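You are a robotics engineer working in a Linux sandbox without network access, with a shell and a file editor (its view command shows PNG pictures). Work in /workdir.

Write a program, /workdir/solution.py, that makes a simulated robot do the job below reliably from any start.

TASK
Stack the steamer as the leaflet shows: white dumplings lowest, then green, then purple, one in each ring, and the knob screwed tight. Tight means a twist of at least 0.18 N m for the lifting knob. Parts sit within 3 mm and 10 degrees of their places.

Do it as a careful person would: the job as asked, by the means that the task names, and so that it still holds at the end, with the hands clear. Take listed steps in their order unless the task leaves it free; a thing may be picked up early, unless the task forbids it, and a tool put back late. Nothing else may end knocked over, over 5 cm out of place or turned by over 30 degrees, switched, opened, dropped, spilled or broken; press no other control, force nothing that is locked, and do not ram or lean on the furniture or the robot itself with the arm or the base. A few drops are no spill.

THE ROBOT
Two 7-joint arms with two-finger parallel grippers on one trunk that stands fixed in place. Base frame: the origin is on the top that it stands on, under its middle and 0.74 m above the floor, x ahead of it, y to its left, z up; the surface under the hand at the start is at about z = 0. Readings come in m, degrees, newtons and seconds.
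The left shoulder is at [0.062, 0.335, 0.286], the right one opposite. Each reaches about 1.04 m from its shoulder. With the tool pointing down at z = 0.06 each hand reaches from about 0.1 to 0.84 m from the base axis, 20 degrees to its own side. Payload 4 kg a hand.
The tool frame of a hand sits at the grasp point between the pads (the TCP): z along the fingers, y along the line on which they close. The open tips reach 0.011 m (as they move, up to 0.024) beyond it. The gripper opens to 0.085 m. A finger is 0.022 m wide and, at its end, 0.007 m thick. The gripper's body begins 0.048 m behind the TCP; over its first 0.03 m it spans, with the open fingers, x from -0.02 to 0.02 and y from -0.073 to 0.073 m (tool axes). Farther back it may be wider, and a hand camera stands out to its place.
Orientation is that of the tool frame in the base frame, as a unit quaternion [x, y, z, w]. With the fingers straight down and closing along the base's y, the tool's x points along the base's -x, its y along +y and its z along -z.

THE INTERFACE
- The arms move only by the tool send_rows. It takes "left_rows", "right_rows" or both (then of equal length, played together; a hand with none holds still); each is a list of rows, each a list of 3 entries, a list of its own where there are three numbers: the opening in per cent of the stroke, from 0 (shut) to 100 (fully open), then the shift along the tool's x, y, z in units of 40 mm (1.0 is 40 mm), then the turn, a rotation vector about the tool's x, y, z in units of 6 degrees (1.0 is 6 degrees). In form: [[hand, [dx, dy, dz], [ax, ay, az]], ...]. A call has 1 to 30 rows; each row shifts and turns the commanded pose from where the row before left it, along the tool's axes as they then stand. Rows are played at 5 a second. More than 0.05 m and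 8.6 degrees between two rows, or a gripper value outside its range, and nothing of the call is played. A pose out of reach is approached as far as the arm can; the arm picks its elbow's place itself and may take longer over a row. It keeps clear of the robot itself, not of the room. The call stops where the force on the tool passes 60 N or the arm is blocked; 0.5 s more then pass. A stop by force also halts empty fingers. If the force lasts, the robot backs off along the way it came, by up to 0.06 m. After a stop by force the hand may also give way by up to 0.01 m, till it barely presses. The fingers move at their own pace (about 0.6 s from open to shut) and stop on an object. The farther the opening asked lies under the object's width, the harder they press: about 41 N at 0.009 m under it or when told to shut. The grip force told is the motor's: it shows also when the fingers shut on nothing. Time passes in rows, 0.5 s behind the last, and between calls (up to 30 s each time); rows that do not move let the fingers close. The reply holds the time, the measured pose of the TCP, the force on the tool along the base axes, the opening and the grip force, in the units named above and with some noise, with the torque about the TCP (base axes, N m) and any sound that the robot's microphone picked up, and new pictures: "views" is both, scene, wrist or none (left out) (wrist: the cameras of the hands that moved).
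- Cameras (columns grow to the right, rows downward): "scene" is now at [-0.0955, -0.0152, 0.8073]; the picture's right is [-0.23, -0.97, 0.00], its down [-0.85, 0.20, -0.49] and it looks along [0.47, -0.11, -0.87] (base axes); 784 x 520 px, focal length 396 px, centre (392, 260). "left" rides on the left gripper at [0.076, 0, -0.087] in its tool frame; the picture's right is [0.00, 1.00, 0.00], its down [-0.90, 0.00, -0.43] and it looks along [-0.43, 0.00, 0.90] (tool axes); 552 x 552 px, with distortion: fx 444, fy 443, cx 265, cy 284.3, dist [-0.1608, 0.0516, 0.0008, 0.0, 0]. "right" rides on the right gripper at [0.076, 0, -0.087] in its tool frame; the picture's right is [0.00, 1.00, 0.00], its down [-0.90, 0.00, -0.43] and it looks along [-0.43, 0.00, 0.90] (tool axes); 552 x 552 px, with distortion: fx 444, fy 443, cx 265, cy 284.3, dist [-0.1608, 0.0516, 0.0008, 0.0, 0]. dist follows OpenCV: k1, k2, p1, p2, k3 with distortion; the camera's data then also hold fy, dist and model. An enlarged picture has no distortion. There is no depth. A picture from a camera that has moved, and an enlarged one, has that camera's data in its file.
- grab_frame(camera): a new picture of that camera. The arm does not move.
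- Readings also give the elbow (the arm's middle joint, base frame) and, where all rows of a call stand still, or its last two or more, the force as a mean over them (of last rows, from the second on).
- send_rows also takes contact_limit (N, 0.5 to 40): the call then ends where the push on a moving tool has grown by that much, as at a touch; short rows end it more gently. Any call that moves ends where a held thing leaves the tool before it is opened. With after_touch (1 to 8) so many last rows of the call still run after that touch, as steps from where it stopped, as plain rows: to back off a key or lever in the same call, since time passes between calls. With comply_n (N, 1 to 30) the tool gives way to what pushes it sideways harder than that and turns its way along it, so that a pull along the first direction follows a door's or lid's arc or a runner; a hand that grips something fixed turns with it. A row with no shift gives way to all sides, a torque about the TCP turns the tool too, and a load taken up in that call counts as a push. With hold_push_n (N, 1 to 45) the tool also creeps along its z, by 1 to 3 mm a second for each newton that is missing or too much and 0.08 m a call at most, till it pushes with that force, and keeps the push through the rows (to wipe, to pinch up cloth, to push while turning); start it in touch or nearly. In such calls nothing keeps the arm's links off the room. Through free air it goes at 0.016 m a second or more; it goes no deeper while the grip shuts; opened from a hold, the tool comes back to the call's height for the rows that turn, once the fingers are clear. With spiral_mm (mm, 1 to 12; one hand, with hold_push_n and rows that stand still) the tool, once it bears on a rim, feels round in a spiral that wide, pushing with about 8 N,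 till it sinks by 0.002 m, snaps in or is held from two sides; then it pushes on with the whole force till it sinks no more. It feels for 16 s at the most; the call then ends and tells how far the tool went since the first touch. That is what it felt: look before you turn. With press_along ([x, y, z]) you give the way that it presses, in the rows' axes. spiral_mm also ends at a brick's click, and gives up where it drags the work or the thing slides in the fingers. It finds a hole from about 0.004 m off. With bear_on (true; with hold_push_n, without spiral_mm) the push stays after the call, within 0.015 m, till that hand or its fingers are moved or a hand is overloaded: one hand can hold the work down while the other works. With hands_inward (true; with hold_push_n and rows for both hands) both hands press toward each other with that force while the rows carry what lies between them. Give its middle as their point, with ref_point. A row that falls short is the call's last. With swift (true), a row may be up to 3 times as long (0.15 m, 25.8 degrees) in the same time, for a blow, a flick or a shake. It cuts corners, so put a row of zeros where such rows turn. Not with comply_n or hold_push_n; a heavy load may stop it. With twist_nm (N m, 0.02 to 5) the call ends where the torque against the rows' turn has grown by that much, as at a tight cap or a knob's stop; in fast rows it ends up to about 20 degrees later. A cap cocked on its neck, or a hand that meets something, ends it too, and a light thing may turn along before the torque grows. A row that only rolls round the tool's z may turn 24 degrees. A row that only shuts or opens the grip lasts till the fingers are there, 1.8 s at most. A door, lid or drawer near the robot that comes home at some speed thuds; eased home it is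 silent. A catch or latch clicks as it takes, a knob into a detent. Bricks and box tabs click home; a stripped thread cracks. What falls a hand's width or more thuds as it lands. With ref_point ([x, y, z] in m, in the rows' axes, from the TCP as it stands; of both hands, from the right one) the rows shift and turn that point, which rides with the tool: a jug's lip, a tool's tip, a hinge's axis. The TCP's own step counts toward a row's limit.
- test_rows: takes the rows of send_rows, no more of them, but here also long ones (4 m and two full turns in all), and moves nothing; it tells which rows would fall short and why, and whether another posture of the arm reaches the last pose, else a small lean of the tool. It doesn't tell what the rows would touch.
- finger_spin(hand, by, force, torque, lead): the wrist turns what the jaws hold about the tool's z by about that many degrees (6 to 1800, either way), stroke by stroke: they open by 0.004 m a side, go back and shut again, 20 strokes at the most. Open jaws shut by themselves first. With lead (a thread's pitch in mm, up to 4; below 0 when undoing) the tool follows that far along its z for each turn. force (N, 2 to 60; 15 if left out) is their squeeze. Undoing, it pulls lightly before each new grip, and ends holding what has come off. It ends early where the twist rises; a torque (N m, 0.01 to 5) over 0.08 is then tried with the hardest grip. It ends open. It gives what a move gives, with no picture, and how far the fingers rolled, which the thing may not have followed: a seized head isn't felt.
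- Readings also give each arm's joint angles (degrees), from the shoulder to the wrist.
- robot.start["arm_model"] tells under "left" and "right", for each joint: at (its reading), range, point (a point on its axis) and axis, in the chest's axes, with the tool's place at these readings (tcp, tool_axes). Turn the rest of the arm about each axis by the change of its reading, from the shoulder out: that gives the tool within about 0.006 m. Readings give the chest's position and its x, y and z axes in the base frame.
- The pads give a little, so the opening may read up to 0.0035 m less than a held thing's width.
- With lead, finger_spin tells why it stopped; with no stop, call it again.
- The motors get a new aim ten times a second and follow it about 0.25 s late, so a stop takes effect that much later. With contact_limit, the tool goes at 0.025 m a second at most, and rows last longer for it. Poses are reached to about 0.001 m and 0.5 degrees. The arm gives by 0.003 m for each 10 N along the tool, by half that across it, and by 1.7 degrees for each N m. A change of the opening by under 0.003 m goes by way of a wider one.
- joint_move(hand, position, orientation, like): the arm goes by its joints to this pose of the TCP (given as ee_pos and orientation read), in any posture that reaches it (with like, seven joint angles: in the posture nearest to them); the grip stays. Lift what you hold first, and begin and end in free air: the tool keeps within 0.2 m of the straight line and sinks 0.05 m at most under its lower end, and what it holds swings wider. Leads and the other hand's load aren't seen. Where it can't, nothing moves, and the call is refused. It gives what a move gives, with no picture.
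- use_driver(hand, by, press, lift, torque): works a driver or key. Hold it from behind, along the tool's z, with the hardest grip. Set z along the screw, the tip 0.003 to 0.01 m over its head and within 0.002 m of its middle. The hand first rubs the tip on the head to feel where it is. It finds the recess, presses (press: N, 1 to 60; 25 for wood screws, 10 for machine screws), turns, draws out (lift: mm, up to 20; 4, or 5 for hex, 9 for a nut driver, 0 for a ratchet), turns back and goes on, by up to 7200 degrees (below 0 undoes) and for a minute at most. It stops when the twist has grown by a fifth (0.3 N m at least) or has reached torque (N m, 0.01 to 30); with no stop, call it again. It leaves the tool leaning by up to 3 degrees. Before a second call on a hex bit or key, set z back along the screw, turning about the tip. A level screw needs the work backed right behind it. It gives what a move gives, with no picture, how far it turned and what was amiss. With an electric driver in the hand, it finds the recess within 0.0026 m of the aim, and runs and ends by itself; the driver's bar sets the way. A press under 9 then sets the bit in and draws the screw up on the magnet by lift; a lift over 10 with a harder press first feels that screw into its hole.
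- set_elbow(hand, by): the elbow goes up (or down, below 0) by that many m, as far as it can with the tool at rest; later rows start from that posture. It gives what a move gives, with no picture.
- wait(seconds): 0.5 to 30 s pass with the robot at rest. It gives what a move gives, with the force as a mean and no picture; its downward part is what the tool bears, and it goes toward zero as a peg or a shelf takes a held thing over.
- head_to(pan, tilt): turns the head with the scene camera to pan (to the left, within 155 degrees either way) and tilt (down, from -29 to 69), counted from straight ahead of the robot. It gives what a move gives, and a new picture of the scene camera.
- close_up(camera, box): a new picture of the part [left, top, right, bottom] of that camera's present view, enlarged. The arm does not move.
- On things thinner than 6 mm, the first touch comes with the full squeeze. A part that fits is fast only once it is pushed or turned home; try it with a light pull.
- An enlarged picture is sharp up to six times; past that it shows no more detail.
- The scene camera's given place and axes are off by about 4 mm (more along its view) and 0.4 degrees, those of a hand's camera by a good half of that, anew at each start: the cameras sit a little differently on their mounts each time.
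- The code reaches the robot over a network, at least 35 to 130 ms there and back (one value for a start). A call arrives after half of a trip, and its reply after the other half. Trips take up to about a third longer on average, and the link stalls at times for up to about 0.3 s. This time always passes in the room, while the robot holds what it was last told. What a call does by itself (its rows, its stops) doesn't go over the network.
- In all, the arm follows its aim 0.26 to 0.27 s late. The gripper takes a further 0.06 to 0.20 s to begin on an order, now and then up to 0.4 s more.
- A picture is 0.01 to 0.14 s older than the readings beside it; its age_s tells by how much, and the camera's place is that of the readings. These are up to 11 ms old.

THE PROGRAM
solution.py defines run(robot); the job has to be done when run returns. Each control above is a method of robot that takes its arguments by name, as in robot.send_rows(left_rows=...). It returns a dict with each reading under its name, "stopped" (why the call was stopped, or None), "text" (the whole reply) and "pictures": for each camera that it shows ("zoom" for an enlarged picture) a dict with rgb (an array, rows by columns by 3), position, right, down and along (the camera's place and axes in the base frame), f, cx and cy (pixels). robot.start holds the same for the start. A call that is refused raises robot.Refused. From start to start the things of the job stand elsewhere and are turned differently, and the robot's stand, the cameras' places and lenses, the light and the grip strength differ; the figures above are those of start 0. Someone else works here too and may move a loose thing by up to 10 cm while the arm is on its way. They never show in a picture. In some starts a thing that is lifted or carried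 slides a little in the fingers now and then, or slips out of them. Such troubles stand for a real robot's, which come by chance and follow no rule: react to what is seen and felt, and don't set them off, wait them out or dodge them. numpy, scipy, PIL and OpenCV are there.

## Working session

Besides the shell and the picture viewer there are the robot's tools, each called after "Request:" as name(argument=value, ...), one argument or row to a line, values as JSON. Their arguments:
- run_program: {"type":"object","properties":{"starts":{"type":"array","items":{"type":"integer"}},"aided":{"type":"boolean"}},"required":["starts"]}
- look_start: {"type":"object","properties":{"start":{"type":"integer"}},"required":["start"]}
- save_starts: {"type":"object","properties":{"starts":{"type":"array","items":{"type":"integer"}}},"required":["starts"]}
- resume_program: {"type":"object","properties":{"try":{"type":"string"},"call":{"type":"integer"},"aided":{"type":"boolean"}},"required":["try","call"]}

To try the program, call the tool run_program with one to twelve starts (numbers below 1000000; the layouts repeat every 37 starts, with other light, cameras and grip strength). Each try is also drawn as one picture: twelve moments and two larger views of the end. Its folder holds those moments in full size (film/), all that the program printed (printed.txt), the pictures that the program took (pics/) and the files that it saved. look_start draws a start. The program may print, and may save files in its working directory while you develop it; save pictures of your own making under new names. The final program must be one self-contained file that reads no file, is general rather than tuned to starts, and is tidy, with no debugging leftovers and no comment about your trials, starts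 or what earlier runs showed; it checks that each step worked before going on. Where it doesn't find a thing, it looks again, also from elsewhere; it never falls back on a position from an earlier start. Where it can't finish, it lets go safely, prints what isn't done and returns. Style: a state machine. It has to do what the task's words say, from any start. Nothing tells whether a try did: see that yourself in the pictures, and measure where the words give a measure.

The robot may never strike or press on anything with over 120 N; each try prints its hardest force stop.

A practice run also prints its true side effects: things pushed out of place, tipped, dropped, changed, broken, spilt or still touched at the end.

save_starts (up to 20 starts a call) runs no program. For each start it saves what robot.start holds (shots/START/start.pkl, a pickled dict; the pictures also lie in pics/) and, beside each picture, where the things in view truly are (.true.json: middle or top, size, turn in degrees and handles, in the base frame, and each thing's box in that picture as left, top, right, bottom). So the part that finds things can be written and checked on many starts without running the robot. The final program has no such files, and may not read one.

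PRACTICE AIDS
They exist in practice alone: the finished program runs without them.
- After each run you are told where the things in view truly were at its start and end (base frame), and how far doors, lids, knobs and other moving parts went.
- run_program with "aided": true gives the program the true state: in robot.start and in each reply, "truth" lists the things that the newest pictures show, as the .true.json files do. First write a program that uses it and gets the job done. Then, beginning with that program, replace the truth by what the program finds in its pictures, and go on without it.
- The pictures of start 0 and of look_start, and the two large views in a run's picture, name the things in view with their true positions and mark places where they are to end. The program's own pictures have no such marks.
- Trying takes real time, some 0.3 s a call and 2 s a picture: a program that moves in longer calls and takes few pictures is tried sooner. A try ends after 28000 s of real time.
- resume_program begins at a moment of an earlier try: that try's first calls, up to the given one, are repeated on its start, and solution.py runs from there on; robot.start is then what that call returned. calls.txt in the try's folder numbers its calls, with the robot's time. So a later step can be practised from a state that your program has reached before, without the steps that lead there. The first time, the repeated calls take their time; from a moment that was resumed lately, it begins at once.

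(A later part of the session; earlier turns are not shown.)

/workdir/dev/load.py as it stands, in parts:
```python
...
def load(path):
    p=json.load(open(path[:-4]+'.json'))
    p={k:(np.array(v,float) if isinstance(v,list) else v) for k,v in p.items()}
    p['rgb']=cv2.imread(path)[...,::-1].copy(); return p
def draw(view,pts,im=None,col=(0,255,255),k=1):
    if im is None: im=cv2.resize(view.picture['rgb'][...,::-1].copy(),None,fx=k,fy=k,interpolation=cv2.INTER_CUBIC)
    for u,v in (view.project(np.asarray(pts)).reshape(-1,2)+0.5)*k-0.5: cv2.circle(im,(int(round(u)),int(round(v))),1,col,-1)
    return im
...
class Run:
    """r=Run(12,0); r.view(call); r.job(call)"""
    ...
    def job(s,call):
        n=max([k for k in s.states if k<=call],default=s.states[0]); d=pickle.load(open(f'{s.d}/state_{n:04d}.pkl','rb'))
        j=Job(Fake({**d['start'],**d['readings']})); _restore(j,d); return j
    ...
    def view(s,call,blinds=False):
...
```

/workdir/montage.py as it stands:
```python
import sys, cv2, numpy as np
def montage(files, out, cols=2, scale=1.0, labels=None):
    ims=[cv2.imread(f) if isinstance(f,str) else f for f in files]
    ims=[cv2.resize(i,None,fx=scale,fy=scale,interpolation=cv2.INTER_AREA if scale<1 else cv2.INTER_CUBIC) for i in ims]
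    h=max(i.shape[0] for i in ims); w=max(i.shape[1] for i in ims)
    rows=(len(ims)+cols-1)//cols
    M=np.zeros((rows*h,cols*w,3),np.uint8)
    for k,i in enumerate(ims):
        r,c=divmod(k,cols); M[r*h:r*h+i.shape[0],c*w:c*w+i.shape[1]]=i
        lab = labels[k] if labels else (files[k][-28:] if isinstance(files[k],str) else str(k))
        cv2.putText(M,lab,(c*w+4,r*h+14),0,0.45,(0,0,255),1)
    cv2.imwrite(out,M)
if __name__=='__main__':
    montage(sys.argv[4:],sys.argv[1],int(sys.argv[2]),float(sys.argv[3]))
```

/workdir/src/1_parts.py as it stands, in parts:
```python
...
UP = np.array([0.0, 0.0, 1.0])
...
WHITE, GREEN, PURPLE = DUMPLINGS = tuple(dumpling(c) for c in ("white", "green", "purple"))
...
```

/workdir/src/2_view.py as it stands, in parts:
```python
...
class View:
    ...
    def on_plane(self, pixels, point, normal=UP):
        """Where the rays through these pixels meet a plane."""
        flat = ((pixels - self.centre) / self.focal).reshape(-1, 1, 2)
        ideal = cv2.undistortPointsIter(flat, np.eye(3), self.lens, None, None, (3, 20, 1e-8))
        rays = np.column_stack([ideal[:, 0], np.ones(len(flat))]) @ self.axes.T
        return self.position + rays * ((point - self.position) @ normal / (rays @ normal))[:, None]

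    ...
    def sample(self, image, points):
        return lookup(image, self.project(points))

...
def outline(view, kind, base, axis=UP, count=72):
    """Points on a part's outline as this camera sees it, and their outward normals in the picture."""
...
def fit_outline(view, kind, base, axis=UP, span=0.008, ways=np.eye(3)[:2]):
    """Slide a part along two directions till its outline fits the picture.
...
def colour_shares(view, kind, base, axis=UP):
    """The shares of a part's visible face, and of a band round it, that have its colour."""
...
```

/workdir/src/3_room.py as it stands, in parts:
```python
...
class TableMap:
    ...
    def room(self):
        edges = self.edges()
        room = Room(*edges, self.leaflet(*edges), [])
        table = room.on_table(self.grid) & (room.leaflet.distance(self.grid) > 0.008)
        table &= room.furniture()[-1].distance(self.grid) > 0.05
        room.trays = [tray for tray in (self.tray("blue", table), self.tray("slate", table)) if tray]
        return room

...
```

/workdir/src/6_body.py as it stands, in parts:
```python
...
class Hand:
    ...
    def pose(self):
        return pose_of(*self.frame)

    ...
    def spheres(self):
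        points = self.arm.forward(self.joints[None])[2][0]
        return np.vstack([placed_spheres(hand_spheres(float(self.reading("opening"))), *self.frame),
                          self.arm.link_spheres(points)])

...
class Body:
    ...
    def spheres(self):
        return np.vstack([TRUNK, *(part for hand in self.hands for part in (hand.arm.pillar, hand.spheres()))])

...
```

```bash
cd /workdir; for s in 1 2; do python notable.py runs/021_start$s | cut -c1-250 | head -30; done
```

```text
== 021_start1
   #28 take_stock  | stand [ 0.348 -0.2224 0. ] -0.8 {'plate': 3, 'white ': 2, 'green ': 3, 'purple': 4, 'sleeve': 3, 'knob': 1}
   #28 approach left plate | c 33 send_rows left [0.4795, 0.2127, 0.1613] F [-1.0, 0.2, -0.1] M [0.0, 0.01, 0.0] op 0.0312 0.0 stopped in row 15 (left hand): the arm was blocked {'the left forearm leant on something, up to 25 N':
    [ 61.2] #33 recover stopped in row 15 (left hand): the arm was blocked; the commanded pose is now the measured one
   #67 calibrate left plate | c 74 send_rows right [0.3943, -0.1408, 0.2946] F [0.0, 0.1, -0.1] M [-0.04, -0.04, -0.02] op 0.0853 0.1 {'stops so far': 1} OUT
    [ 121.8] #74 recover out of reach
   #74 inspect left plate | c 75 send_rows right [0.3941, -0.1408, 0.297] F [-0.6, -0.3, 0.0] M [0.02, -0.03, 0.02] op 0.0853 0.0 {'stops so far': 1} OUT
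    [ 122.7] #75 recover out of reach
   #75 inspect left plate | c 76 send_rows right [0.394, -0.1408, 0.2988] F [0.5, 0.0, 1.2] M [0.04, 0.02, -0.02] op 0.0853 0.1 {'stops so far': 1} OUT
    [ 123.6] #76 recover out of reach
   #76 inspect left plate | c 77 send_rows right [0.3938, -0.1425, 0.3054] F [0.8, -0.4, 1.3] M [0.01, -0.05, -0.01] op 0.0853 0.2 {'stops so far': 1} OUT
    [ 124.6] #77 recover out of reach
   #77 inspect left plate | c 78 send_rows right [0.3934, -0.1426, 0.3067] F [-0.4, -0.2, 0.0] M [0.02, -0.01, 0.01] op 0.0853 0.1 {'stops so far': 1} OUT
    [ 125.5] #78 recover out of reach
   #78 inspect left plate | c 79 send_rows right [0.3935, -0.1428, 0.3075] F [-0.6, -0.5, -0.5] M [0.02, 0.01, 0.01] op 0.0853 0.1 {'stops so far': 1} OUT
    [ 126.4] #79 recover out of reach
   #79 inspect left plate | c 80 send_rows right [0.3924, -0.1434, 0.3086] F [0.3, -0.4, 0.1] M [-0.02, 0.02, -0.02] op 0.0853 0.0 {'stops so far': 1} OUT
    [ 127.3] #80 recover out of reach
    [ 127.3] #80 give_up
   #80 give_up left plate | Stopped: could not go on after this: out of reach.
   #80 finish left plate | c 81 send_rows right [0.3928, -0.1437, 0.31] F [-0.1, -0.3, -0.6] M [0.01, -0.02, -0.02] op 0.0853 0.1 {'stops so far': 1} OUT
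   #80 finish left plate | Not done: white dumpling, white dumpling, white dumpling, white dumpling, sleeve, plate, green dumpling, green dumpling, green dumpling, green dumpling, sleeve, plate, purple dumpling, purple dumpling
   #80 finish left plate | END stacked 1 clock 128.1 could not go on after this: out of reach
== 021_start2
   #56 take_stock  | stand [ 0.2958 -0.0508 0. ] 2.0 {'plate': 3, 'white ': 4, 'green ': 3, 'purple': 4, 'sleeve': 3, 'knob': 1}
   #56 approach left plate | c 61 send_rows left [0.4429, 0.3417, 0.1507] F [0.3, -0.2, 0.1] M [-0.04, -0.03, 0.03] op 0.0307 0.0 stopped in row 16 (left hand): the arm was blocked (forearm on somethi {'the left forearm leant on 
    [ 67.4] #61 recover stopped in row 16 (left hand): the arm was blocked (forearm on something outside); the commanded pose is now the measured one
   #149 approach right white | sight 152 False [0.0885 0.0118 0. ] d [0. 0.] ('white du', [0.088, 0.012, 0.015], 85.0, 0)
   #155 grasp right white | sight 157 False [ 0.1297 -0.4212 0. ] d [0. 0.] ('white du', [0.132, -0.422, 0.015], -83.0, 0)
    [ 240.8] #157 search
   #157 search right white | stand [ 0.2957 -0.0502 0. ] 2.2 {'plate': 2, 'white ': 1, 'green ': 3, 'purple': 4, 'sleeve': 3, 'knob': 1}
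   #161 approach left white | sight 167 False [0.0883 0.012 0. ] d [0. 0.] ('white du', [0.088, 0.012, 0.015], 85.0, 0)
    [ 261.2] #167 search
   #167 search left white | stand [ 0.2957 -0.0502 0. ] 2.2 {'plate': 2, 'white ': 3, 'green ': 4, 'purple': 4, 'sleeve': 3, 'knob': 1}
   #205 grasp right white | sight 207 False [ 0.1295 -0.4209 0. ] d [0. 0.] ('white du', [0.132, -0.422, 0.015], -83.0, 0)
   #207 approach left white | sight 213 False [0.0876 0.0124 0. ] d [0. 0.] ('white du', [0.088, 0.012, 0.015], 85.0, 0)
   #213 choose right white | pick right white dumpling [ 0.4528 -0.1952 0.004 ] grip [-120. -25.] cost 12.4 rest cpu 1.0
   #213 approach right white | sight 219 False [ 0.4528 -0.1952 0.004 ] d [0. 0.] ('purple d', [0.454, -0.101, 0.015], -39.0, 0)
    [ 392.0] #219 search
   #219 search right white | stand [ 0.2957 -0.0502 0. ] 2.2 {'plate': 2, 'white ': 2, 'green ': 4, 'purple': 4, 'sleeve': 3, 'knob': 1}
   #257 grasp right white | sight 259 False [ 0.1292 -0.421 0. ] d [0. 0.] ('white du', [0.132, -0.422, 0.015], -83.0, 0)
   #259 approach left white | sight 265 False [0.0883 0.0122 0. ] d [0. 0.] ('white du', [0.088, 0.012, 0.015], 85.0, 0)
    [ 503.4] #265 search
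   #265 search left white | stand [ 0.2957 -0.0502 0. ] 2.2 {'plate': 2, 'white ': 3, 'green ': 4, 'purple': 4, 'sleeve': 3, 'knob': 1}
   #286 grasp right white | sight 288 False [ 0.1295 -0.4208 0. ] d [0. 0.] ('white du', [0.132, -0.422, 0.015], -83.0, 0)
   #288 approach left white | sight 294 False [0.0881 0.0126 0. ] d [0. 0.] ('white du', [0.088, 0.012, 0.015], 85.0, 0)
    [ 574.8] #294 give_up
   #294 give_up left white | Stopped: could not put on the next white dumpling.
   #294 finish left white | Not done: white dumpling, white dumpling, white dumpling, sleeve, plate, green dumpling, green dumpling, green dumpling, green dumpling, sleeve, plate, purple dumpling, purple dumpling, purple dumplin
   #294 finish left white | END stacked 2 clock 581.7 could not put on the next white dumpling
```

```bash
cd /workdir; grep -h -B4 -A1 "leant" runs/021_start*/printed.txt | cut -c1-420; cat runs/021_start2/calls.txt | sed -n 55,66p; ls runs/021_start2 | head -20; ls runs/021_start2/film
```

```text
    mount [ 0.0015  0.0057  0.0046  0.0138 -0.0002  0.0015] room 0.799 0.51 -0.792 [ 0.6438 -0.204   0.1369] 2
[  42.4] #28 choose 
    pick left plate [0.4659 0.1621 0.004 ] grip [-114.841   50.   ] cost 4.6 rest  cpu 1.4
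[  42.4] #28 approach 
   c 33 send_rows left [0.4795, 0.2127, 0.1613] F [-1.0, 0.2, -0.1] M [0.0, 0.01, 0.0] op 0.0312 0.0 stopped in row 15 (left hand): the arm was blocked {'the left forearm leant on something, up to 25 N': '', 'stops so far': 1} 
[  61.2] #33 recover stopped in row 15 (left hand): the arm was blocked; the commanded pose is now the measured one
--
    mount [ 0.0006  0.0026  0.0035 -0.0036 -0.0006  0.0071] room 0.799 0.507 -0.792 [ 0.6438 -0.204   0.1369] 2
[  41.8] #28 choose 
    pick left plate [0.4662 0.1619 0.004 ] grip [-115.0259   50.    ] cost 4.6 rest  cpu 1.5
[  41.8] #28 approach 
   c 33 send_rows left [0.4808, 0.2079, 0.1616] F [-0.3, -0.6, -0.6] M [0.01, -0.02, 0.0] op 0.031 0.2 stopped in row 15 (left hand): the arm was blocked {'the left forearm leant on something, up to 70 N': '', 'hardest press of base, trunk or arm so far': '43 N', 'stops so far': 1} 
[  59.3] #33 recover stopped in row 15 (left hand): the arm was blocked; the commanded pose is now the measured one
--
[ 709.2] #461 approach 
    sight 464 True [ 0.2708 -0.0009  0.004 ] d [-0.3153  0.5965] ('spacer s', [0.271, -0.001, 0.02], 94.0, 0)
[ 713.2] #464 grasp 
    sight 466 True [ 0.2706 -0.0013  0.004 ] d [-0.2019 -0.4011] ('spacer s', [0.271, -0.001, 0.02], 94.0, 0)
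   c 468 send_rows left [0.281, 0.009, 0.0404] F [0.3, 0.5, -0.1] M [0.0, 0.0, 0.0] op 0.0379 0.1  {'the left upper arm leant on something, up to 17 N': '', 'hardest press of base, trunk or arm so far': '43 N', 'stops so far': 1} 
[ 718.9] #469 carry 
--
    mount [-0.0002  0.0012  0.001  -0.0088 -0.0009 -0.0038] room 0.751 0.696 -0.645 [ 0.6017 -0.0169  0.1369] 2
[  49.3] #56 choose 
    pick left plate [0.416  0.3119 0.004 ] grip [-115.0108   50.    ] cost 5.1 rest  cpu 0.9
[  49.3] #56 approach 
   c 61 send_rows left [0.4429, 0.3417, 0.1507] F [0.3, -0.2, 0.1] M [-0.04, -0.03, 0.03] op 0.0307 0.0 stopped in row 16 (left hand): the arm was blocked (forearm on somethi {'the left forearm leant on something, up to 58 N': '', 'hardest press of base, trunk or arm so far': '32 N', 'stops so far': 1} 
[  67.4] #61 recover stopped in row 16 (left hand): the arm was blocked (forearm on something outside); the commanded pose is now the measured one
55 49.4 s grab_frame
56 49.5 s close_up
57 53.8 s send_rows
58 60.9 s joint_move
59 63.4 s joint_move
60 63.5 s test_rows
61 67.4 s send_rows
62 70.3 s send_rows
63 70.3 s grab_frame
64 71.3 s send_rows
65 71.3 s grab_frame
66 72.2 s send_rows
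calls.txt
film
film.png
pics
pics.pkl
printed.txt
solution.py
state_0056.pkl
state_0061.pkl
state_0068.pkl
state_0076.pkl
state_0092.pkl
state_0094.pkl
state_0105.pkl
state_0116.pkl
state_0125.pkl
state_0130.pkl
state_0138.pkl
state_0147.pkl
state_0149.pkl
00_0s.png
01_17s.png
02_32s.png
03_61s.png
04_101s.png
05_129s.png
06_196s.png
07_243s.png
08_326s.png
09_395s.png
10_525s.png
11_582s.png
```

View /workdir/runs/021_start1/film.png

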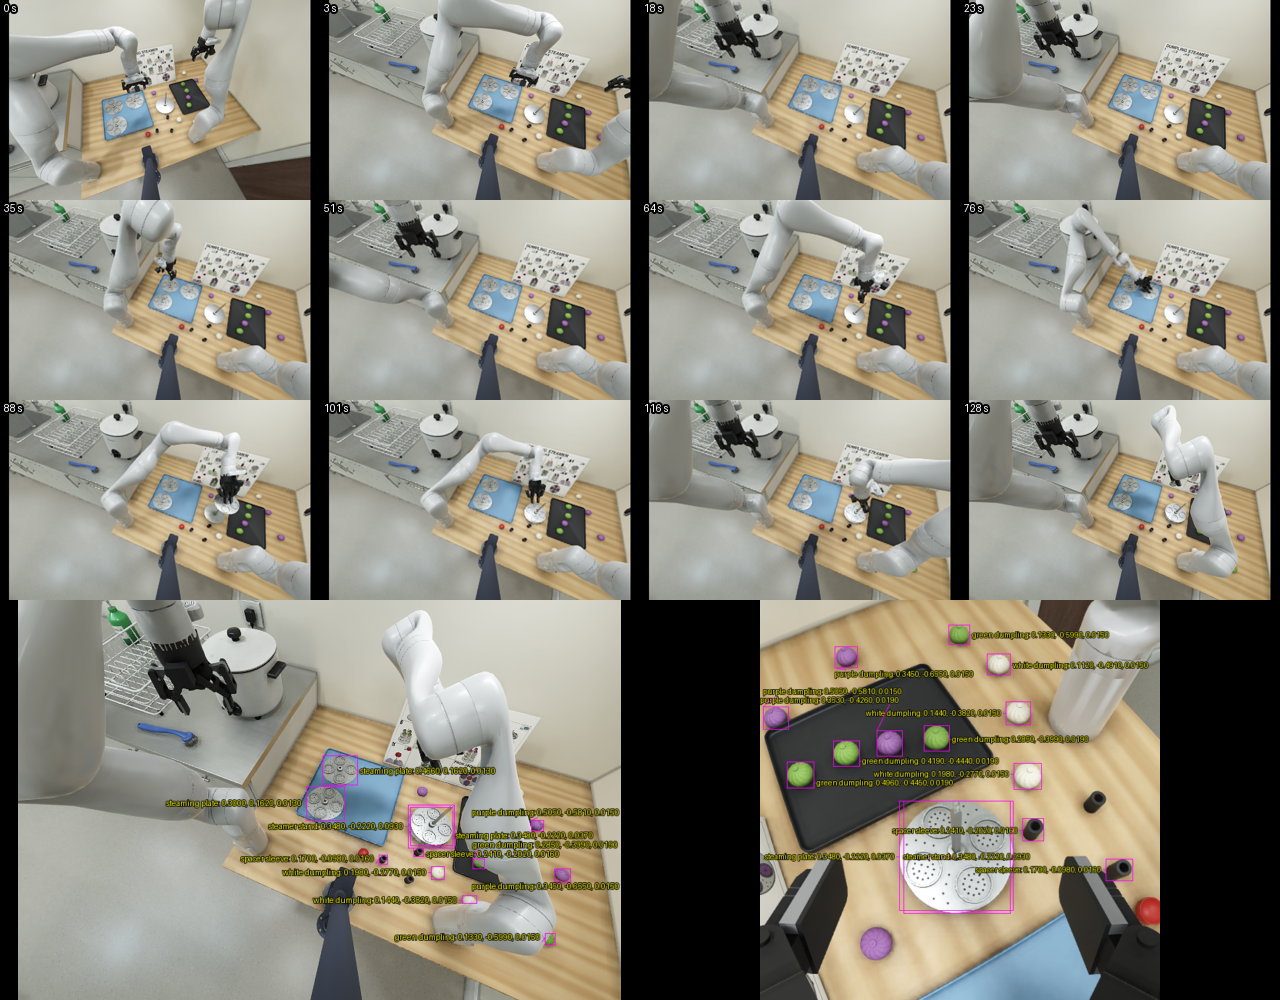

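```bash
cd /workdir; for f in runs/014_* runs/020_* runs/021_*; do echo $f $(grep -h -o "room .*" $f/printed.txt | head -1) $(grep -m1 -o "pick [a-z]* plate [^]]*]" $f/printed.txt); done; cat tmp/t5.py | head -40
```

```text
runs/014_start0 room 0.796 0.633 -0.693 [ 0.6587 -0.1069 0.1369] 2 pick left plate [0.4668 0.0961 0.004 ]
runs/014_start12 room 0.793 0.591 -0.594 [ 0.6558 -0.012 0.1369] 2 pick left plate [0.4661 0.1964 0.004 ]
runs/014_start3 room 0.802 0.504 -0.798 [ 0.6557 -0.1879 0.1369] 2 pick left plate [ 0.4664 -0.0041 0.004 ]
runs/014_start5 room 0.745 0.741 -0.447 [0.6077 0.1639 0.1369] 2 pick left plate [0.2501 0.5118 0.004 ]
runs/020_start0 room 0.796 0.633 -0.69 [ 0.6587 -0.1069 0.1369] 2 pick left plate [0.4661 0.2623 0.004 ]
runs/020_start12 room 0.793 0.591 -0.597 [ 0.6558 -0.012 0.1369] 2 pick left plate [0.2995 0.3628 0.004 ]
runs/020_start3 room 0.802 0.504 -0.798 [ 0.6557 -0.1879 0.1369] 2 pick left plate [0.466 0.1623 0.004 ]
runs/020_start5 room 0.745 0.741 -0.447 [0.6047 0.1639 0.1369] 2 pick left plate [0.4161 0.3466 0.004 ]
runs/020_start7 room 0.802 0.594 -0.594 [0.6558 0.015 0.1369] 2 pick left plate [0.3006 0.3623 0.004 ]
runs/020_start9 room 0.793 0.741 -0.444 [0.6558 0.198 0.1369] 2 pick left plate [0.4658 0.346 0.004 ]
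runs/021_start1 room 0.799 0.51 -0.792 [ 0.6438 -0.204 0.1369] 2 pick left plate [0.4659 0.1621 0.004 ]
runs/021_start10 room 0.796 0.591 -0.594 [ 0.6438 -0.003 0.1369] 2 pick left plate [0.2996 0.3633 0.004 ]
runs/021_start11 room 0.799 0.507 -0.792 [ 0.6438 -0.204 0.1369] 2 pick left plate [0.4662 0.1619 0.004 ]
runs/021_start13 room 0.775 0.768 -0.453 [0.6288 0.162 0.1369] 2 pick left plate [0.4159 0.3461 0.004 ]
runs/021_start2 room 0.751 0.696 -0.645 [ 0.6017 -0.0169 0.1369] 2 pick left plate [0.416 0.3119 0.004 ]
runs/021_start4 room 0.745 0.741 -0.444 [0.6078 0.162 0.1369] 2 pick left plate [0.4161 0.3461 0.004 ]
runs/021_start6 room 0.742 0.741 -0.444 [0.5928 0.153 0.1369] 2 pick left plate [0.4299 0.3599 0.004 ]
runs/021_start8 room 0.745 0.741 -0.444 [0.6078 0.195 0.1369] 2 pick left plate [0.416 0.3466 0.004 ]
exec(open('/workdir/dev/load.py').read())
class Fake:
    class Refused(Exception): pass
    def __init__(s,st): s.start=st
def setq(job,hand,q):
    tcp,tool=(p[0] for p in hand.arm.forward(q[None])[:2]); r=job.body.readings=dict(job.body.readings)
    r[hand.name+'_joint angles']=np.degrees(q); r[hand.name+'_ee_pos']=tcp; r[hand.name+'_orientation']=Rotation.from_matrix(tool).as_quat(); hand.aim_at(tcp,tool)
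def setup(s):
    st=pickle.load(open(f'shots/{s}/start.pkl','rb')); T=json.load(open(f'shots/{s}/pics/000_scene.true.json'))['things']
    job=Job(Fake(st)); body=job.body
    v=body.view('scene',st['pictures']['scene']); body.tints['scene']=wood_tint(v,level_grid(np.array([0.35,0,0]),0.35,0.005).reshape(-1,3)); v=body.view('scene',v.picture)
    b=job.bench=Bench(TableMap([v]).room())
    for t in T:
        k={'steamer stand':STAND,'steaming plate':PLATE,'spacer sleeve':SLEEVE,'white dumpling':WHITE,'green dumpling':GREEN,'purple dumpling':PURPLE}[t['name']]
        th=Thing(k,np.array([*t['centre'][:2],t['foot_top_z'][0]]),t['yaw'])
        if k is STAND: b.stand=th
        else: b.loose.append(th)
    b.take_in(body.view('scene',v.picture,b.blinds()),np.array([0.35,0,0]),0.85,sure=False)
    furniture=Obstacles(boxes=b.room.furniture())
    for hand in body.hands:
        hand.rest=max([hand.arm.rest_posture(o) for o in (30,20,10,0,-10)],key=lambda j:min(furniture.gap(hand.arm.spheres(j,STROKE)[None,:-13])[0],0.05))
        hand.calibrated=True
    return job
if __name__=='__main__':
  for s in map(int,sys.argv[1:]):
    job=setup(s); b=job.bench; out=[]; t0=time.time()
    for h in job.body.hands:
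        r=job.planner(h,other_at_rest=False).routes(h.joints,h.pose,h.arm.pose_at(h.rest)[None],(TRAVEL_HEIGHT,0.35),h.opening)
        out.append('park%s:%s'%(h.name[0],'%.0f'%r[0].cost if r else 'NONE')); setq(job,h,h.rest); h.parked=True
    while b.steps_left():
        kind,tier=job.step
        def put(at=None):
            b.stacked.append(Thing(kind,(b.free_rings()[0] if at is None else at) if kind in DUMPLINGS else b.stand.at+seat_height(kind,tier)*UP,b.stand.yaw))
        if not b.of_kind(kind): put(); continue
        t=time.time()
        try:
            things=list(b.loose)
            if job.choose() is not State.APPROACH: b.loose=things; raise CannotFinish
        except CannotFinish as e:
            out.append(f'\n  FAIL {kind.name} {[t.at.round(3) for t in b.of_kind(kind)]}\n'); b.loose.remove(b.of_kind(kind)[0]); put(); continue
```

```bash
cd /workdir; cat > tmp/a.py <<'E'
exec(open('dev/load.py').read())
files=[]
for run,s in ((21,1),(21,2),(20,0),(20,12),(20,5),(21,13)):
    r=Run(run,s); j=r.job(30); room=j.bench.room
    c=[c for c in r.calls if 'scene' in r.files[c]][3]
    v=r.view(c)
    line=lambda y,z:np.array([(x,y,z) for x in np.arange(0,0.8,0.01)])
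    im=draw(v,line(room.left,0)); draw(v,line(room.right+1.2,0),im,(0,0,255)); draw(v,line(room.right+1.2,0.16),im,(255,0,0))
    f=f'tmp/s_{s}.png'; cv2.imwrite(f,im[:400,:520]); files.append(f)
montage(files,'tmp/m1.png',3,1.0)
E
python tmp/a.py
```

```text
(no output)
```

View /workdir/tmp/m1.png

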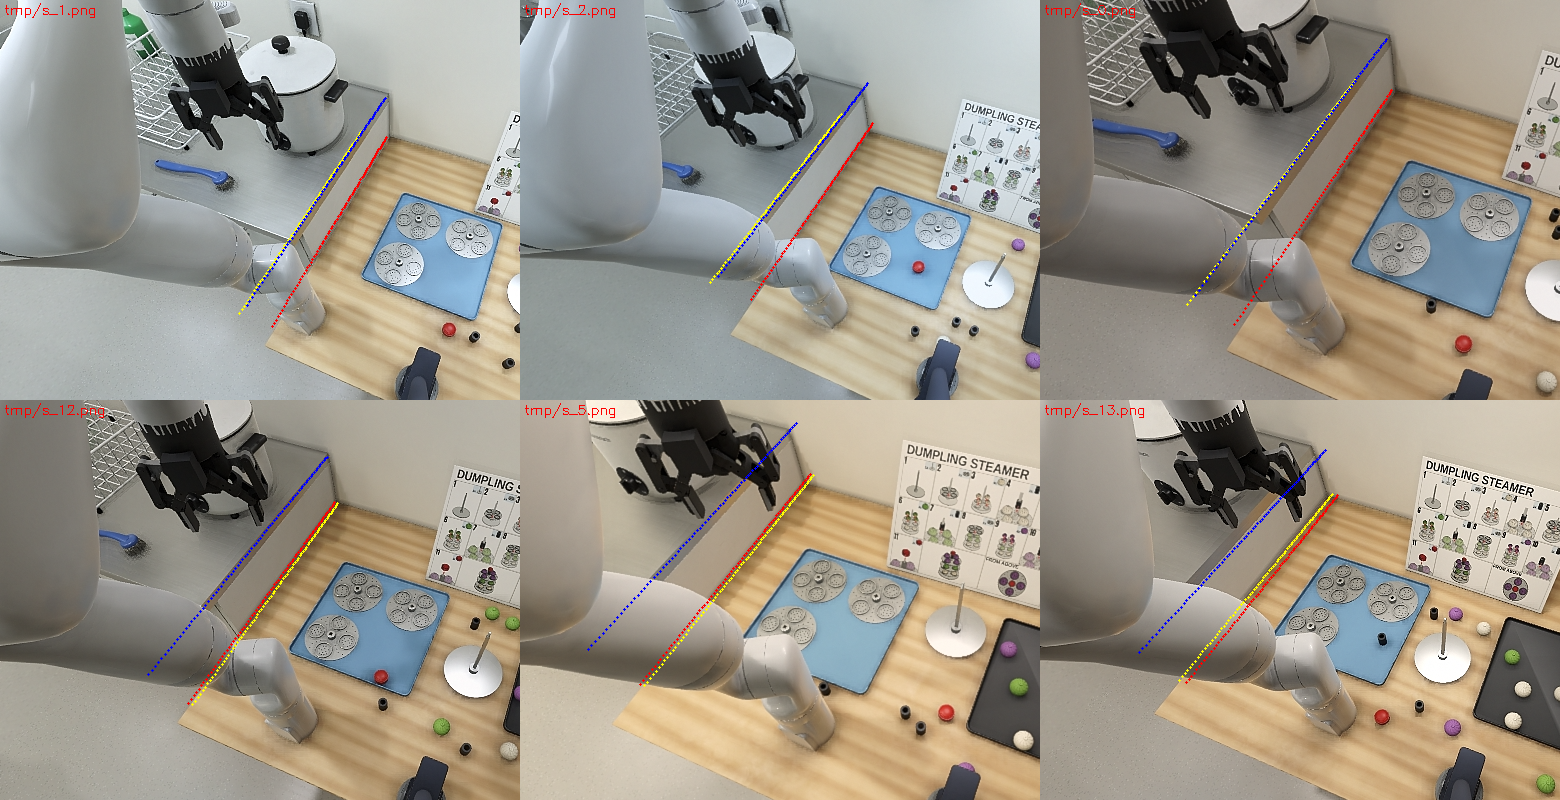

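```bash
cd /workdir; cat > tmp/a.py <<'E'
exec(open('dev/load.py').read())
obs={}
# pixels read off the pictures: handle's outer end, counter's front corner, lid knob
px={(21,1):dict(handle=(341,91),corner=(306,236),knob=(281,42)),(21,2):dict(handle=(803-520,81)),(20,0):dict(handle=(1316-1040,32),corner=(1256-1040,222)),(20,12):dict(handle=(259,44),corner=(213,207))}
A=[];B=[]
for (run,s),d in px.items():
    r=Run(run,s); j=r.job(30); room=j.bench.room
    c=[c for c in r.calls if 'scene' in r.files[c]][3]; v=r.view(c)
    org=np.array([room.back,room.right+1.19,0])
    for k,p in d.items():
        zs={'handle':(0.30,0.33,0.36),'corner':(0.16,),'knob':(0.42,)}[k]
        print(s,k,[ (v.on_plane(np.array([p],float),z*UP)[0]-org).round(3) for z in zs],org)
E
python tmp/a.py; for s in 1 2; do python - <<E
import pickle,numpy as np
exec(open('dev/load.py').read())
r=Run(21,$s); n={1:33,2:61}[$s]; j=r.job(n); h=j.body.hands[0]; sp=h.spheres(); room=j.bench.room
print($s,room.back,room.right+1.19); print(sp[-19:].round(3)[[0,1,2,3,4,13,14,15,16,17,18]])
E
done
```

```text
1 handle [array([-0.222,  0.044,  0.3  ]), array([-0.262,  0.019,  0.33 ]), array([-0.303, -0.006,  0.36 ])] [0.799 0.398 0.   ]
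1 corner [array([-0.592, -0.021,  0.16 ])] [0.799 0.398 0.   ]
1 knob [array([-0.27 ,  0.155,  0.42 ])] [0.799 0.398 0.   ]
2 handle [array([-0.21 ,  0.061,  0.3  ]), array([-0.249,  0.026,  0.33 ]), array([-0.287, -0.008,  0.36 ])] [0.751 0.545 0.   ]
0 handle [array([-0.234,  0.049,  0.3  ]), array([-0.272,  0.018,  0.33 ]), array([-0.311, -0.013,  0.36 ])] [0.796 0.5   0.   ]
0 corner [array([-0.625, -0.002,  0.16 ])] [0.796 0.5   0.   ]
12 handle [array([-0.214,  0.06 ,  0.3  ]), array([-0.255,  0.022,  0.33 ]), array([-0.295, -0.015,  0.36 ])] [0.793 0.593 0.   ]
12 corner [array([-0.602, -0.01 ,  0.16 ])] [0.793 0.593 0.   ]
1 0.7990000000000014 0.39800000000000013
[[0.485 0.27  0.309 0.024]
 [0.491 0.311 0.274 0.045]
 [0.494 0.341 0.308 0.046]
 [0.498 0.374 0.345 0.048]
 [0.502 0.413 0.39  0.057]
 [0.283 0.485 0.608 0.064]
 [0.32  0.473 0.572 0.05 ]
 [0.356 0.462 0.536 0.05 ]
 [0.393 0.45  0.501 0.05 ]
 [0.43  0.438 0.465 0.05 ]
 [0.466 0.427 0.43  0.05 ]]
2 0.7510000000000013 0.5450000000000003
[[0.452 0.404 0.297 0.024]
 [0.463 0.443 0.259 0.045]
 [0.468 0.474 0.292 0.046]
 [0.475 0.507 0.328 0.048]
 [0.483 0.548 0.372 0.057]
 [0.255 0.543 0.591 0.064]
 [0.293 0.544 0.555 0.05 ]
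 [0.331 0.546 0.519 0.05 ]
 [0.369 0.547 0.483 0.05 ]
 [0.407 0.548 0.447 0.05 ]
 [0.446 0.55  0.411 0.05 ]]
```

```bash
cd /workdir; sed -n '/#67 calibrate/,/#75 recover/p' runs/021_start1/printed.txt | cut -c1-200; python - <<'E'
exec(open('dev/load.py').read())
r=Run(21,1); print(r.states)
for n in (67,74,76,80):
    j=r.job(n); h=j.body.hands[1]; print(n,np.degrees(h.joints).round(1),h.pose.round(3))
print(np.degrees(h.arm.limits).round(0).tolist())
E
sed -n '/^6[7-9]/p;/^7[0-5]/p' runs/021_start1/calls.txt
```

```text
[ 103.2] #67 calibrate 
   c 74 send_rows right [0.3943, -0.1408, 0.2946] F [0.0, 0.1, -0.1] M [-0.04, -0.04, -0.02] op 0.0853 0.1  {'stops so far': 1} OUT
[ 121.8] #74 recover out of reach
[ 121.8] #74 inspect 
   c 75 send_rows right [0.3941, -0.1408, 0.297] F [-0.6, -0.3, 0.0] M [0.02, -0.03, 0.02] op 0.0853 0.0  {'stops so far': 1} OUT
[ 122.7] #75 recover out of reach
[28, 33, 40, 50, 65, 67, 74, 75, 76, 77, 78, 79, 80]
67 [-27.4 -20.2   1.3  96.    0.6 103.9  -1.1] [  0.2    -0.41    0.448 -29.907   0.251]
74 [  58.1   48.2   38.5   62.4    2.4  117.7 -139. ] [   0.394   -0.141    0.295 -119.936   49.727]
76 [  59.4   48.1   40.9   62.5    1.9  117.6 -137.6] [   0.394   -0.141    0.299 -119.349   49.196]
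80 [  61.7   47.8   46.1   63.     0.7  117.6 -134.5] [   0.392   -0.143    0.309 -118.908   48.65 ]
[[-175.0, 175.0], [-126.0, 126.0], [-175.0, 175.0], [2.0, 145.0], [-175.0, 175.0], [-117.0, 117.0], [-175.0, 175.0]]
67 103.3 s grab_frame
68 109.6 s send_rows
69 112.2 s joint_move
70 115.8 s send_rows
71 115.9 s grab_frame
72 118.9 s send_rows
73 119.0 s grab_frame
74 121.8 s send_rows
75 122.7 s send_rows
```

```bash
cd /workdir; python - <<'E'
exec(open('dev/load.py').read())
r=Run(21,2); files=[]
for c,at in ((152,(0.088,0.012,0)),(155,(0.132,-0.422,0)),(157,(0.132,-0.422,0)),(167,(0.088,0.012,0)),(213,(0.088,0.012,0)),(219,(0.4528,-0.1952,0.004))):
    v=r.view(c,True); at=np.array(at,float)
    b,fit,iv=fit_outline(v,WHITE,at,span=0.009)
    print(c,b,round(fit,2),round(iv,2),np.round(colour_shares(v,WHITE,b),2),v.sample(v.tone,at+0.02*UP),v.tint)
    f=f'tmp/s_{c}.png'; cv2.imwrite(f,draw(v,outline(v,WHITE,at)[0][::4])); files.append(f)
montage(files,'tmp/m1.png',3,0.75)
E
```

```text
152 [0.0862 0.0118 0.    ] 0.93 0.43 [0.27 0.  ] [-0.0858  0.1478 -0.0598] [ 0.1091 -0.2226  5.2662]
155 [ 0.1297 -0.4212  0.    ] 0.84 0.77 [0.87 0.  ] [-0.0904  0.1673  0.1246] [ 0.1091 -0.2226  5.2662]
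157 [ 0.129  -0.4193  0.    ] 0.61 0.64 [0.36 0.  ] [-0.0774  0.0962 -0.1766] [ 0.1091 -0.2226  5.2662]
167 [0.0868 0.0112 0.    ] 0.94 0.44 [0.48 0.  ] [-0.1091  0.1545  0.1416] [ 0.1256 -0.2262  4.9468]
213 [0.0866 0.0112 0.    ] 0.95 0.44 [0.5 0. ] [-0.1055  0.1542  0.1022] [ 0.1256 -0.2262  4.9468]
219 [ 0.4535 -0.2054  0.004 ] 0.44 1.0 [0.42 0.17] [-0.1602  0.2938 -0.4695] [ 0.1091 -0.2226  5.2662]
```

View /workdir/tmp/m1.png

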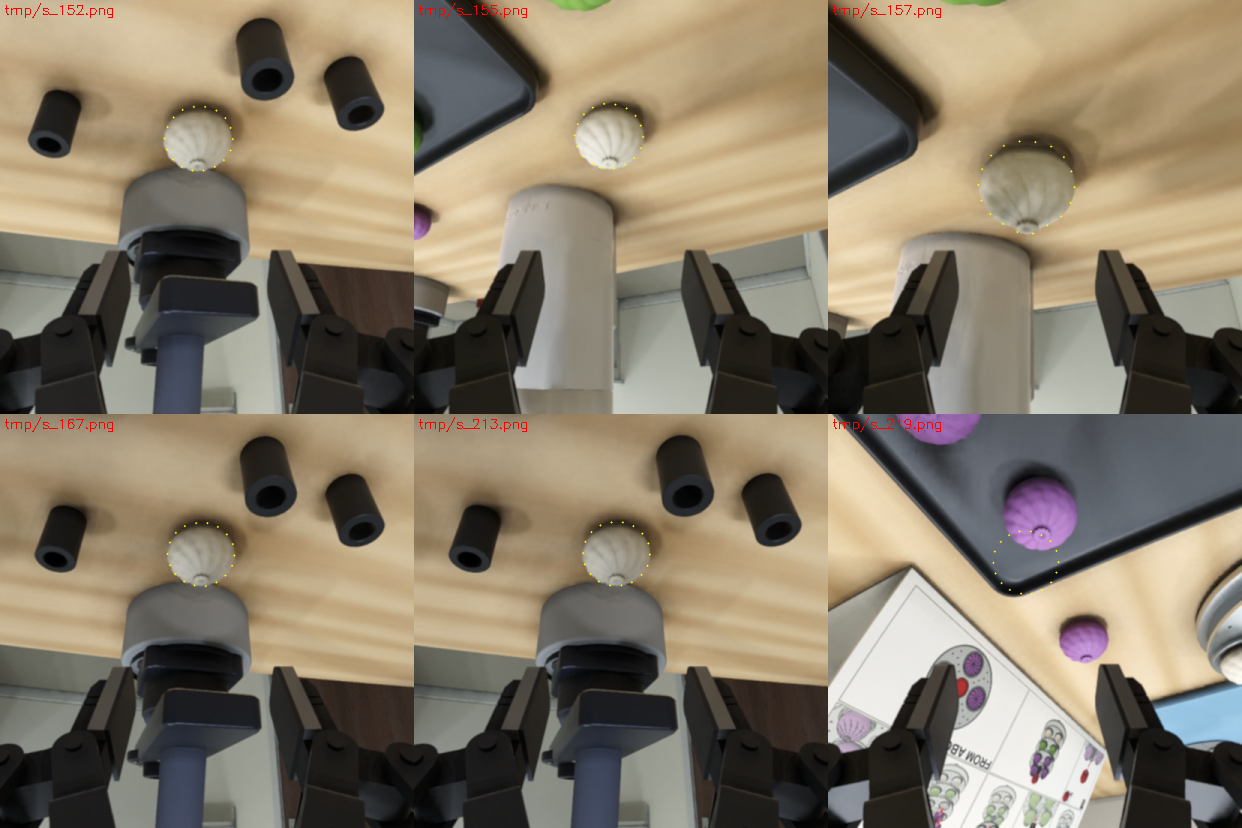

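```bash
cd /workdir; for s in 6 8 13; do python notable.py runs/021_start$s | cut -c1-190 | grep -v "finish" | head -34; done
```

```text
== 021_start6
   #29 take_stock  | stand [0.2979 0.1489 0. ] 0.0 {'plate': 3, 'white ': 4, 'green ': 4, 'purple': 4, 'sleeve': 4, 'knob': 0}
   #119 grasp left white | sight 121 False [0.1759 0.0801 0. ] d [0. 0.] ('white du', [0.176, 0.08, 0.015], 5.0, 0)
   #121 approach left white | sight 124 True [ 0.0845 -0.0676 0. ] d [7.3639 4.2415] ('white du', [0.086, -0.068, 0.015], 15.0, 0)
    [ 255.0] #151 search
   #151 search left white | stand [0.2972 0.1479 0. ] 0.2 {'plate': 2, 'white ': 1, 'green ': 4, 'purple': 4, 'sleeve': 4, 'knob': 0}
   #457 approach left sleeve | sight 460 False [0.4437 0.0243 0.004 ] d [0. 0.] ('white du', [0.345, 0.149, 0.046], -137.0, 0)
   #460 choose right sleeve | pick right sleeve [0.1937 0.2434 0. ] grip [30. 50.] cost 14.3 rest cpu 0.2
   #485 choose left knob | pick left knob [0.1409 0.3713 0. ] grip [ 30. -40.] cost 19.1 rest ASIDE cpu 4.4
   #485 approach left knob | sight 491 False [0.1409 0.3713 0. ] d [0. 0.] ('white du', [0.298, 0.195, 0.046], 99.0, 0)
    [ 840.8] #491 search
   #491 search left knob | stand [0.298 0.148 0. ] -0.1 {'plate': 0, 'white ': 0, 'green ': 0, 'purple': 0, 'sleeve': 0, 'knob': 1}
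   #500 choose left knob | pick left knob [0.1404 0.3715 0. ] grip [ 30. -40.] cost 19.2 rest ASIDE cpu 4.3
   #500 approach left knob | sight 506 False [0.1404 0.3715 0. ] d [0. 0.] ('lifting ', [0.14, 0.371, 0.012], -67.0, 0)
    [ 876.4] #506 search
   #506 search left knob | stand [0.298 0.148 0. ] -0.1 {'plate': 0, 'white ': 0, 'green ': 0, 'purple': 0, 'sleeve': 0, 'knob': 1}
   #508 choose left knob | pick left knob [0.1394 0.3706 0. ] grip [ 30. -40.] cost 19.7 ASIDE cpu 5.8
   #508 approach left knob | sight 511 False [0.1394 0.3706 0. ] d [0. 0.] ('lifting ', [0.14, 0.371, 0.012], -67.0, 0)
    [ 888.1] #511 search
   #511 search left knob | stand [0.298 0.148 0. ] -0.1 {'plate': 0, 'white ': 0, 'green ': 0, 'purple': 0, 'sleeve': 0, 'knob': 1}
   #520 choose left knob | pick left knob [0.1401 0.3717 0. ] grip [ 30. -40.] cost 19.3 rest ASIDE cpu 4.7
   #520 approach left knob | sight 526 False [0.1401 0.3717 0. ] d [0. 0.] ('lifting ', [0.14, 0.371, 0.012], -67.0, 0)
    [ 923.7] #526 search
   #526 search left knob | stand [0.298 0.148 0. ] -0.1 {'plate': 0, 'white ': 0, 'green ': 0, 'purple': 0, 'sleeve': 0, 'knob': 1}
   #528 choose left knob | pick left knob [0.1395 0.371 0. ] grip [ 30. -40.] cost 19.5 ASIDE cpu 5.7
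   #528 approach left knob | sight 531 False [0.1395 0.371 0. ] d [0. 0.] ('lifting ', [0.14, 0.371, 0.012], -67.0, 0)
    [ 935.3] #531 search
    [ 935.3] #531 give_up
   #531 give_up left knob | Stopped: could not find a knob.
== 021_start8
   #204 thread_on left plate | held 205 True [-4.9693 0.1245 1.841 ] tilt -0.7 turn -2.3
   #390 set_in_ring right purple | felt None off [0.2223 0.0483]
   #445 choose left sleeve | pick left sleeve [0.2774 0.2785 0.004 ] grip [ 60. -40.] cost 13.7 rest ASIDE cpu 1.9
    [ 746.1] #459 put_aside
   #463 approach left sleeve | sight 466 False [ 0.3103 -0.0202 0.004 ] d [0. 0.] ('spacer s', [0.31, -0.02, 0.02], -6.0, 0)
    [ 758.2] #466 search
   #466 search left sleeve | stand [0.2989 0.1402 0. ] 90.0 {'plate': 0, 'white ': 0, 'green ': 0, 'purple': 0, 'sleeve': 1, 'knob': 1}
   #485 approach left sleeve | sight 488 False [0.1825 0.0041 0.004 ] d [0. 0.] ('spacer s', [0.31, -0.02, 0.02], -6.0, 0)
    [ 807.0] #488 search
   #488 search left sleeve | stand [0.2989 0.1402 0. ] 90.0 {'plate': 0, 'white ': 0, 'green ': 0, 'purple': 0, 'sleeve': 0, 'knob': 1}
    [ 893.2] #521 search
   #521 search left sleeve | stand [0.2989 0.1402 0. ] 90.0 {'plate': 0, 'white ': 0, 'green ': 0, 'purple': 0, 'sleeve': 0, 'knob': 1}
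    [ 967.7] #555 search
   #555 search left sleeve | stand [0.2989 0.1402 0. ] 90.0 {'plate': 0, 'white ': 0, 'green ': 0, 'purple': 0, 'sleeve': 0, 'knob': 1}
    [1040.1] #587 search
    [1040.1] #587 give_up
   #587 give_up left sleeve | Stopped: could not find a sleeve.
== 021_start13
   #51 thread_on left plate | felt 7.8 off [0.2593 0.2515]
   #76 approach right white | sight 79 True [0.4202 0.0756 0. ] d [-18.739 -0.3094] ('white du', [0.419, 0.075, 0.015], 17.0, 0)
   #90 set_in_ring right white | felt None off [0.1926 0.0145]
   #102 approach left white | sight 105 True [ 0.2837 -0.0693 0.004 ] d [-18.2152 2.4443] ('white du', [0.284, -0.069, 0.019], -68.0, 0)
   #149 inspect left white | stacked 4 stand [0.2842 0.1224 0. ] 0.6 offs [0.5, 0.7, 2.2] loose on it []
   #176 inspect right white | stacked 5 stand [0.2842 0.1223 0. ] 0.5 offs [0.6, 2.2, 0.7, 2.2] loose on it []
   #197 thread_on right sleeve | felt 66.2 off [0.7976 1.0197]
   #207 inspect right sleeve | stacked 6 stand [0.2843 0.1224 0. ] 0.4 offs [0.1, 2.1, 0.6, 2.2] loose on it []
   #280 approach right green | sight 286 False [ 0.4711 -0.2382 0. ] d [0. 0.] ('green du', [0.449, -0.234, 0.015], -3.0, 0)
   #419 approach left purple | sight 422 True [0.1305 0.0594 0. ] d [-12.3452 2.1963] ('white du', [0.239, 0.12, 0.046], 169.0, 0)
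   #471 approach right purple | sight 477 False [ 0.5282 -0.2073 0. ] d [0. 0.] ('purple d', [0.507, -0.204, 0.015], 87.0, 0)
   #480 grasp right purple | c 484 send_rows right [0.509, -0.2007, 0.0359] F [-0.4, 0.9, 1.0] M [0.02, 0.04, -0.01] op 0.0544 0.5 stopped in row 8 (right hand): TOUCH {}
   #489 grasp right purple | c 494 send_rows right [0.5054, -0.2057, 0.0339] F [-1.2, -0.4, 0.8] M [0.0, 0.04, 0.04] op 0.055 0.0 stopped in row 7 (right hand): TOUCH {}
   #502 grasp left purple | c 506 send_rows left [0.5102, -0.1989, 0.0366] F [0.2, -0.2, 0.2] M [0.02, -0.01, 0.02] op 0.054 0.2 stopped in row 7 (left hand): TOUCH {}
   #522 set_in_ring right purple | felt None off [-1.7122 0.4695]
   #530 choose right sleeve | pick right sleeve [0.1469 0.1522 0. ] grip [-15. 50.] cost 13.3 rest cpu 0.4
   #560 choose left knob | pick left knob [0.1032 0.2328 0. ] grip [-75. -40.] cost 15.2 ASIDE cpu 0.7
   #560 approach left knob | sight 563 True [0.0906 0.2258 0. ] d [-12.6503 -7.0253] ('white du', [0.239, 0.12, 0.046], 169.0, 0)
   #563 choose left knob | pick left knob [0.0906 0.2258 0. ] grip [-75. -40.] cost 14.4 ASIDE cpu 0.8
   #566 grasp left knob | sight 568 False [0.0908 0.2257 0. ] d [0. 0.] ('white du', [0.239, 0.12, 0.046], 169.0, 0)
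    [ 913.1] #568 search
   #568 search left knob | stand [0.2862 0.1229 0. ] 0.7 {'plate': 0, 'white ': 2, 'green ': 1, 'purple': 0, 'sleeve': 0, 'knob': 1}
   #577 choose left knob | pick left knob [0.091 0.2247 0. ] grip [-75. -40.] cost 14.7 rest ASIDE cpu 1.3
   #582 grasp left knob | sight 584 False [0.0906 0.2251 0. ] d [0. 0.] ('lifting ', [0.091, 0.225, 0.012], -143.0, 0)
    [ 944.9] #584 search
   #584 search left knob | stand [0.2862 0.1229 0. ] 0.7 {'plate': 0, 'white ': 2, 'green ': 1, 'purple': 0, 'sleeve': 0, 'knob': 1}
   #589 choose left knob | pick left knob [0.0911 0.2244 0. ] grip [-75. -40.] cost 14.7 rest ASIDE cpu 1.3
   #594 grasp left knob | sight 596 False [0.091 0.2249 0. ] d [0. 0.] ('lifting ', [0.091, 0.225, 0.012], -143.0, 0)
    [ 972.9] #596 search
   #596 search left knob | stand [0.2862 0.1229 0. ] 0.7 {'plate': 0, 'white ': 2, 'green ': 1, 'purple': 0, 'sleeve': 0, 'knob': 1}
   #600 choose left knob | pick left knob [0.1015 0.2352 0. ] grip [-75. -40.] cost 15.2 ASIDE cpu 0.8
   #600 approach left knob | sight 603 True [0.0906 0.2263 0. ] d [-10.9111 -8.9676] ('lifting ', [0.091, 0.225, 0.012], -143.0, 0)
   #603 choose left knob | pick left knob [0.0906 0.2263 0. ] grip [-75. -40.] cost 14.5 ASIDE cpu 0.9
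```

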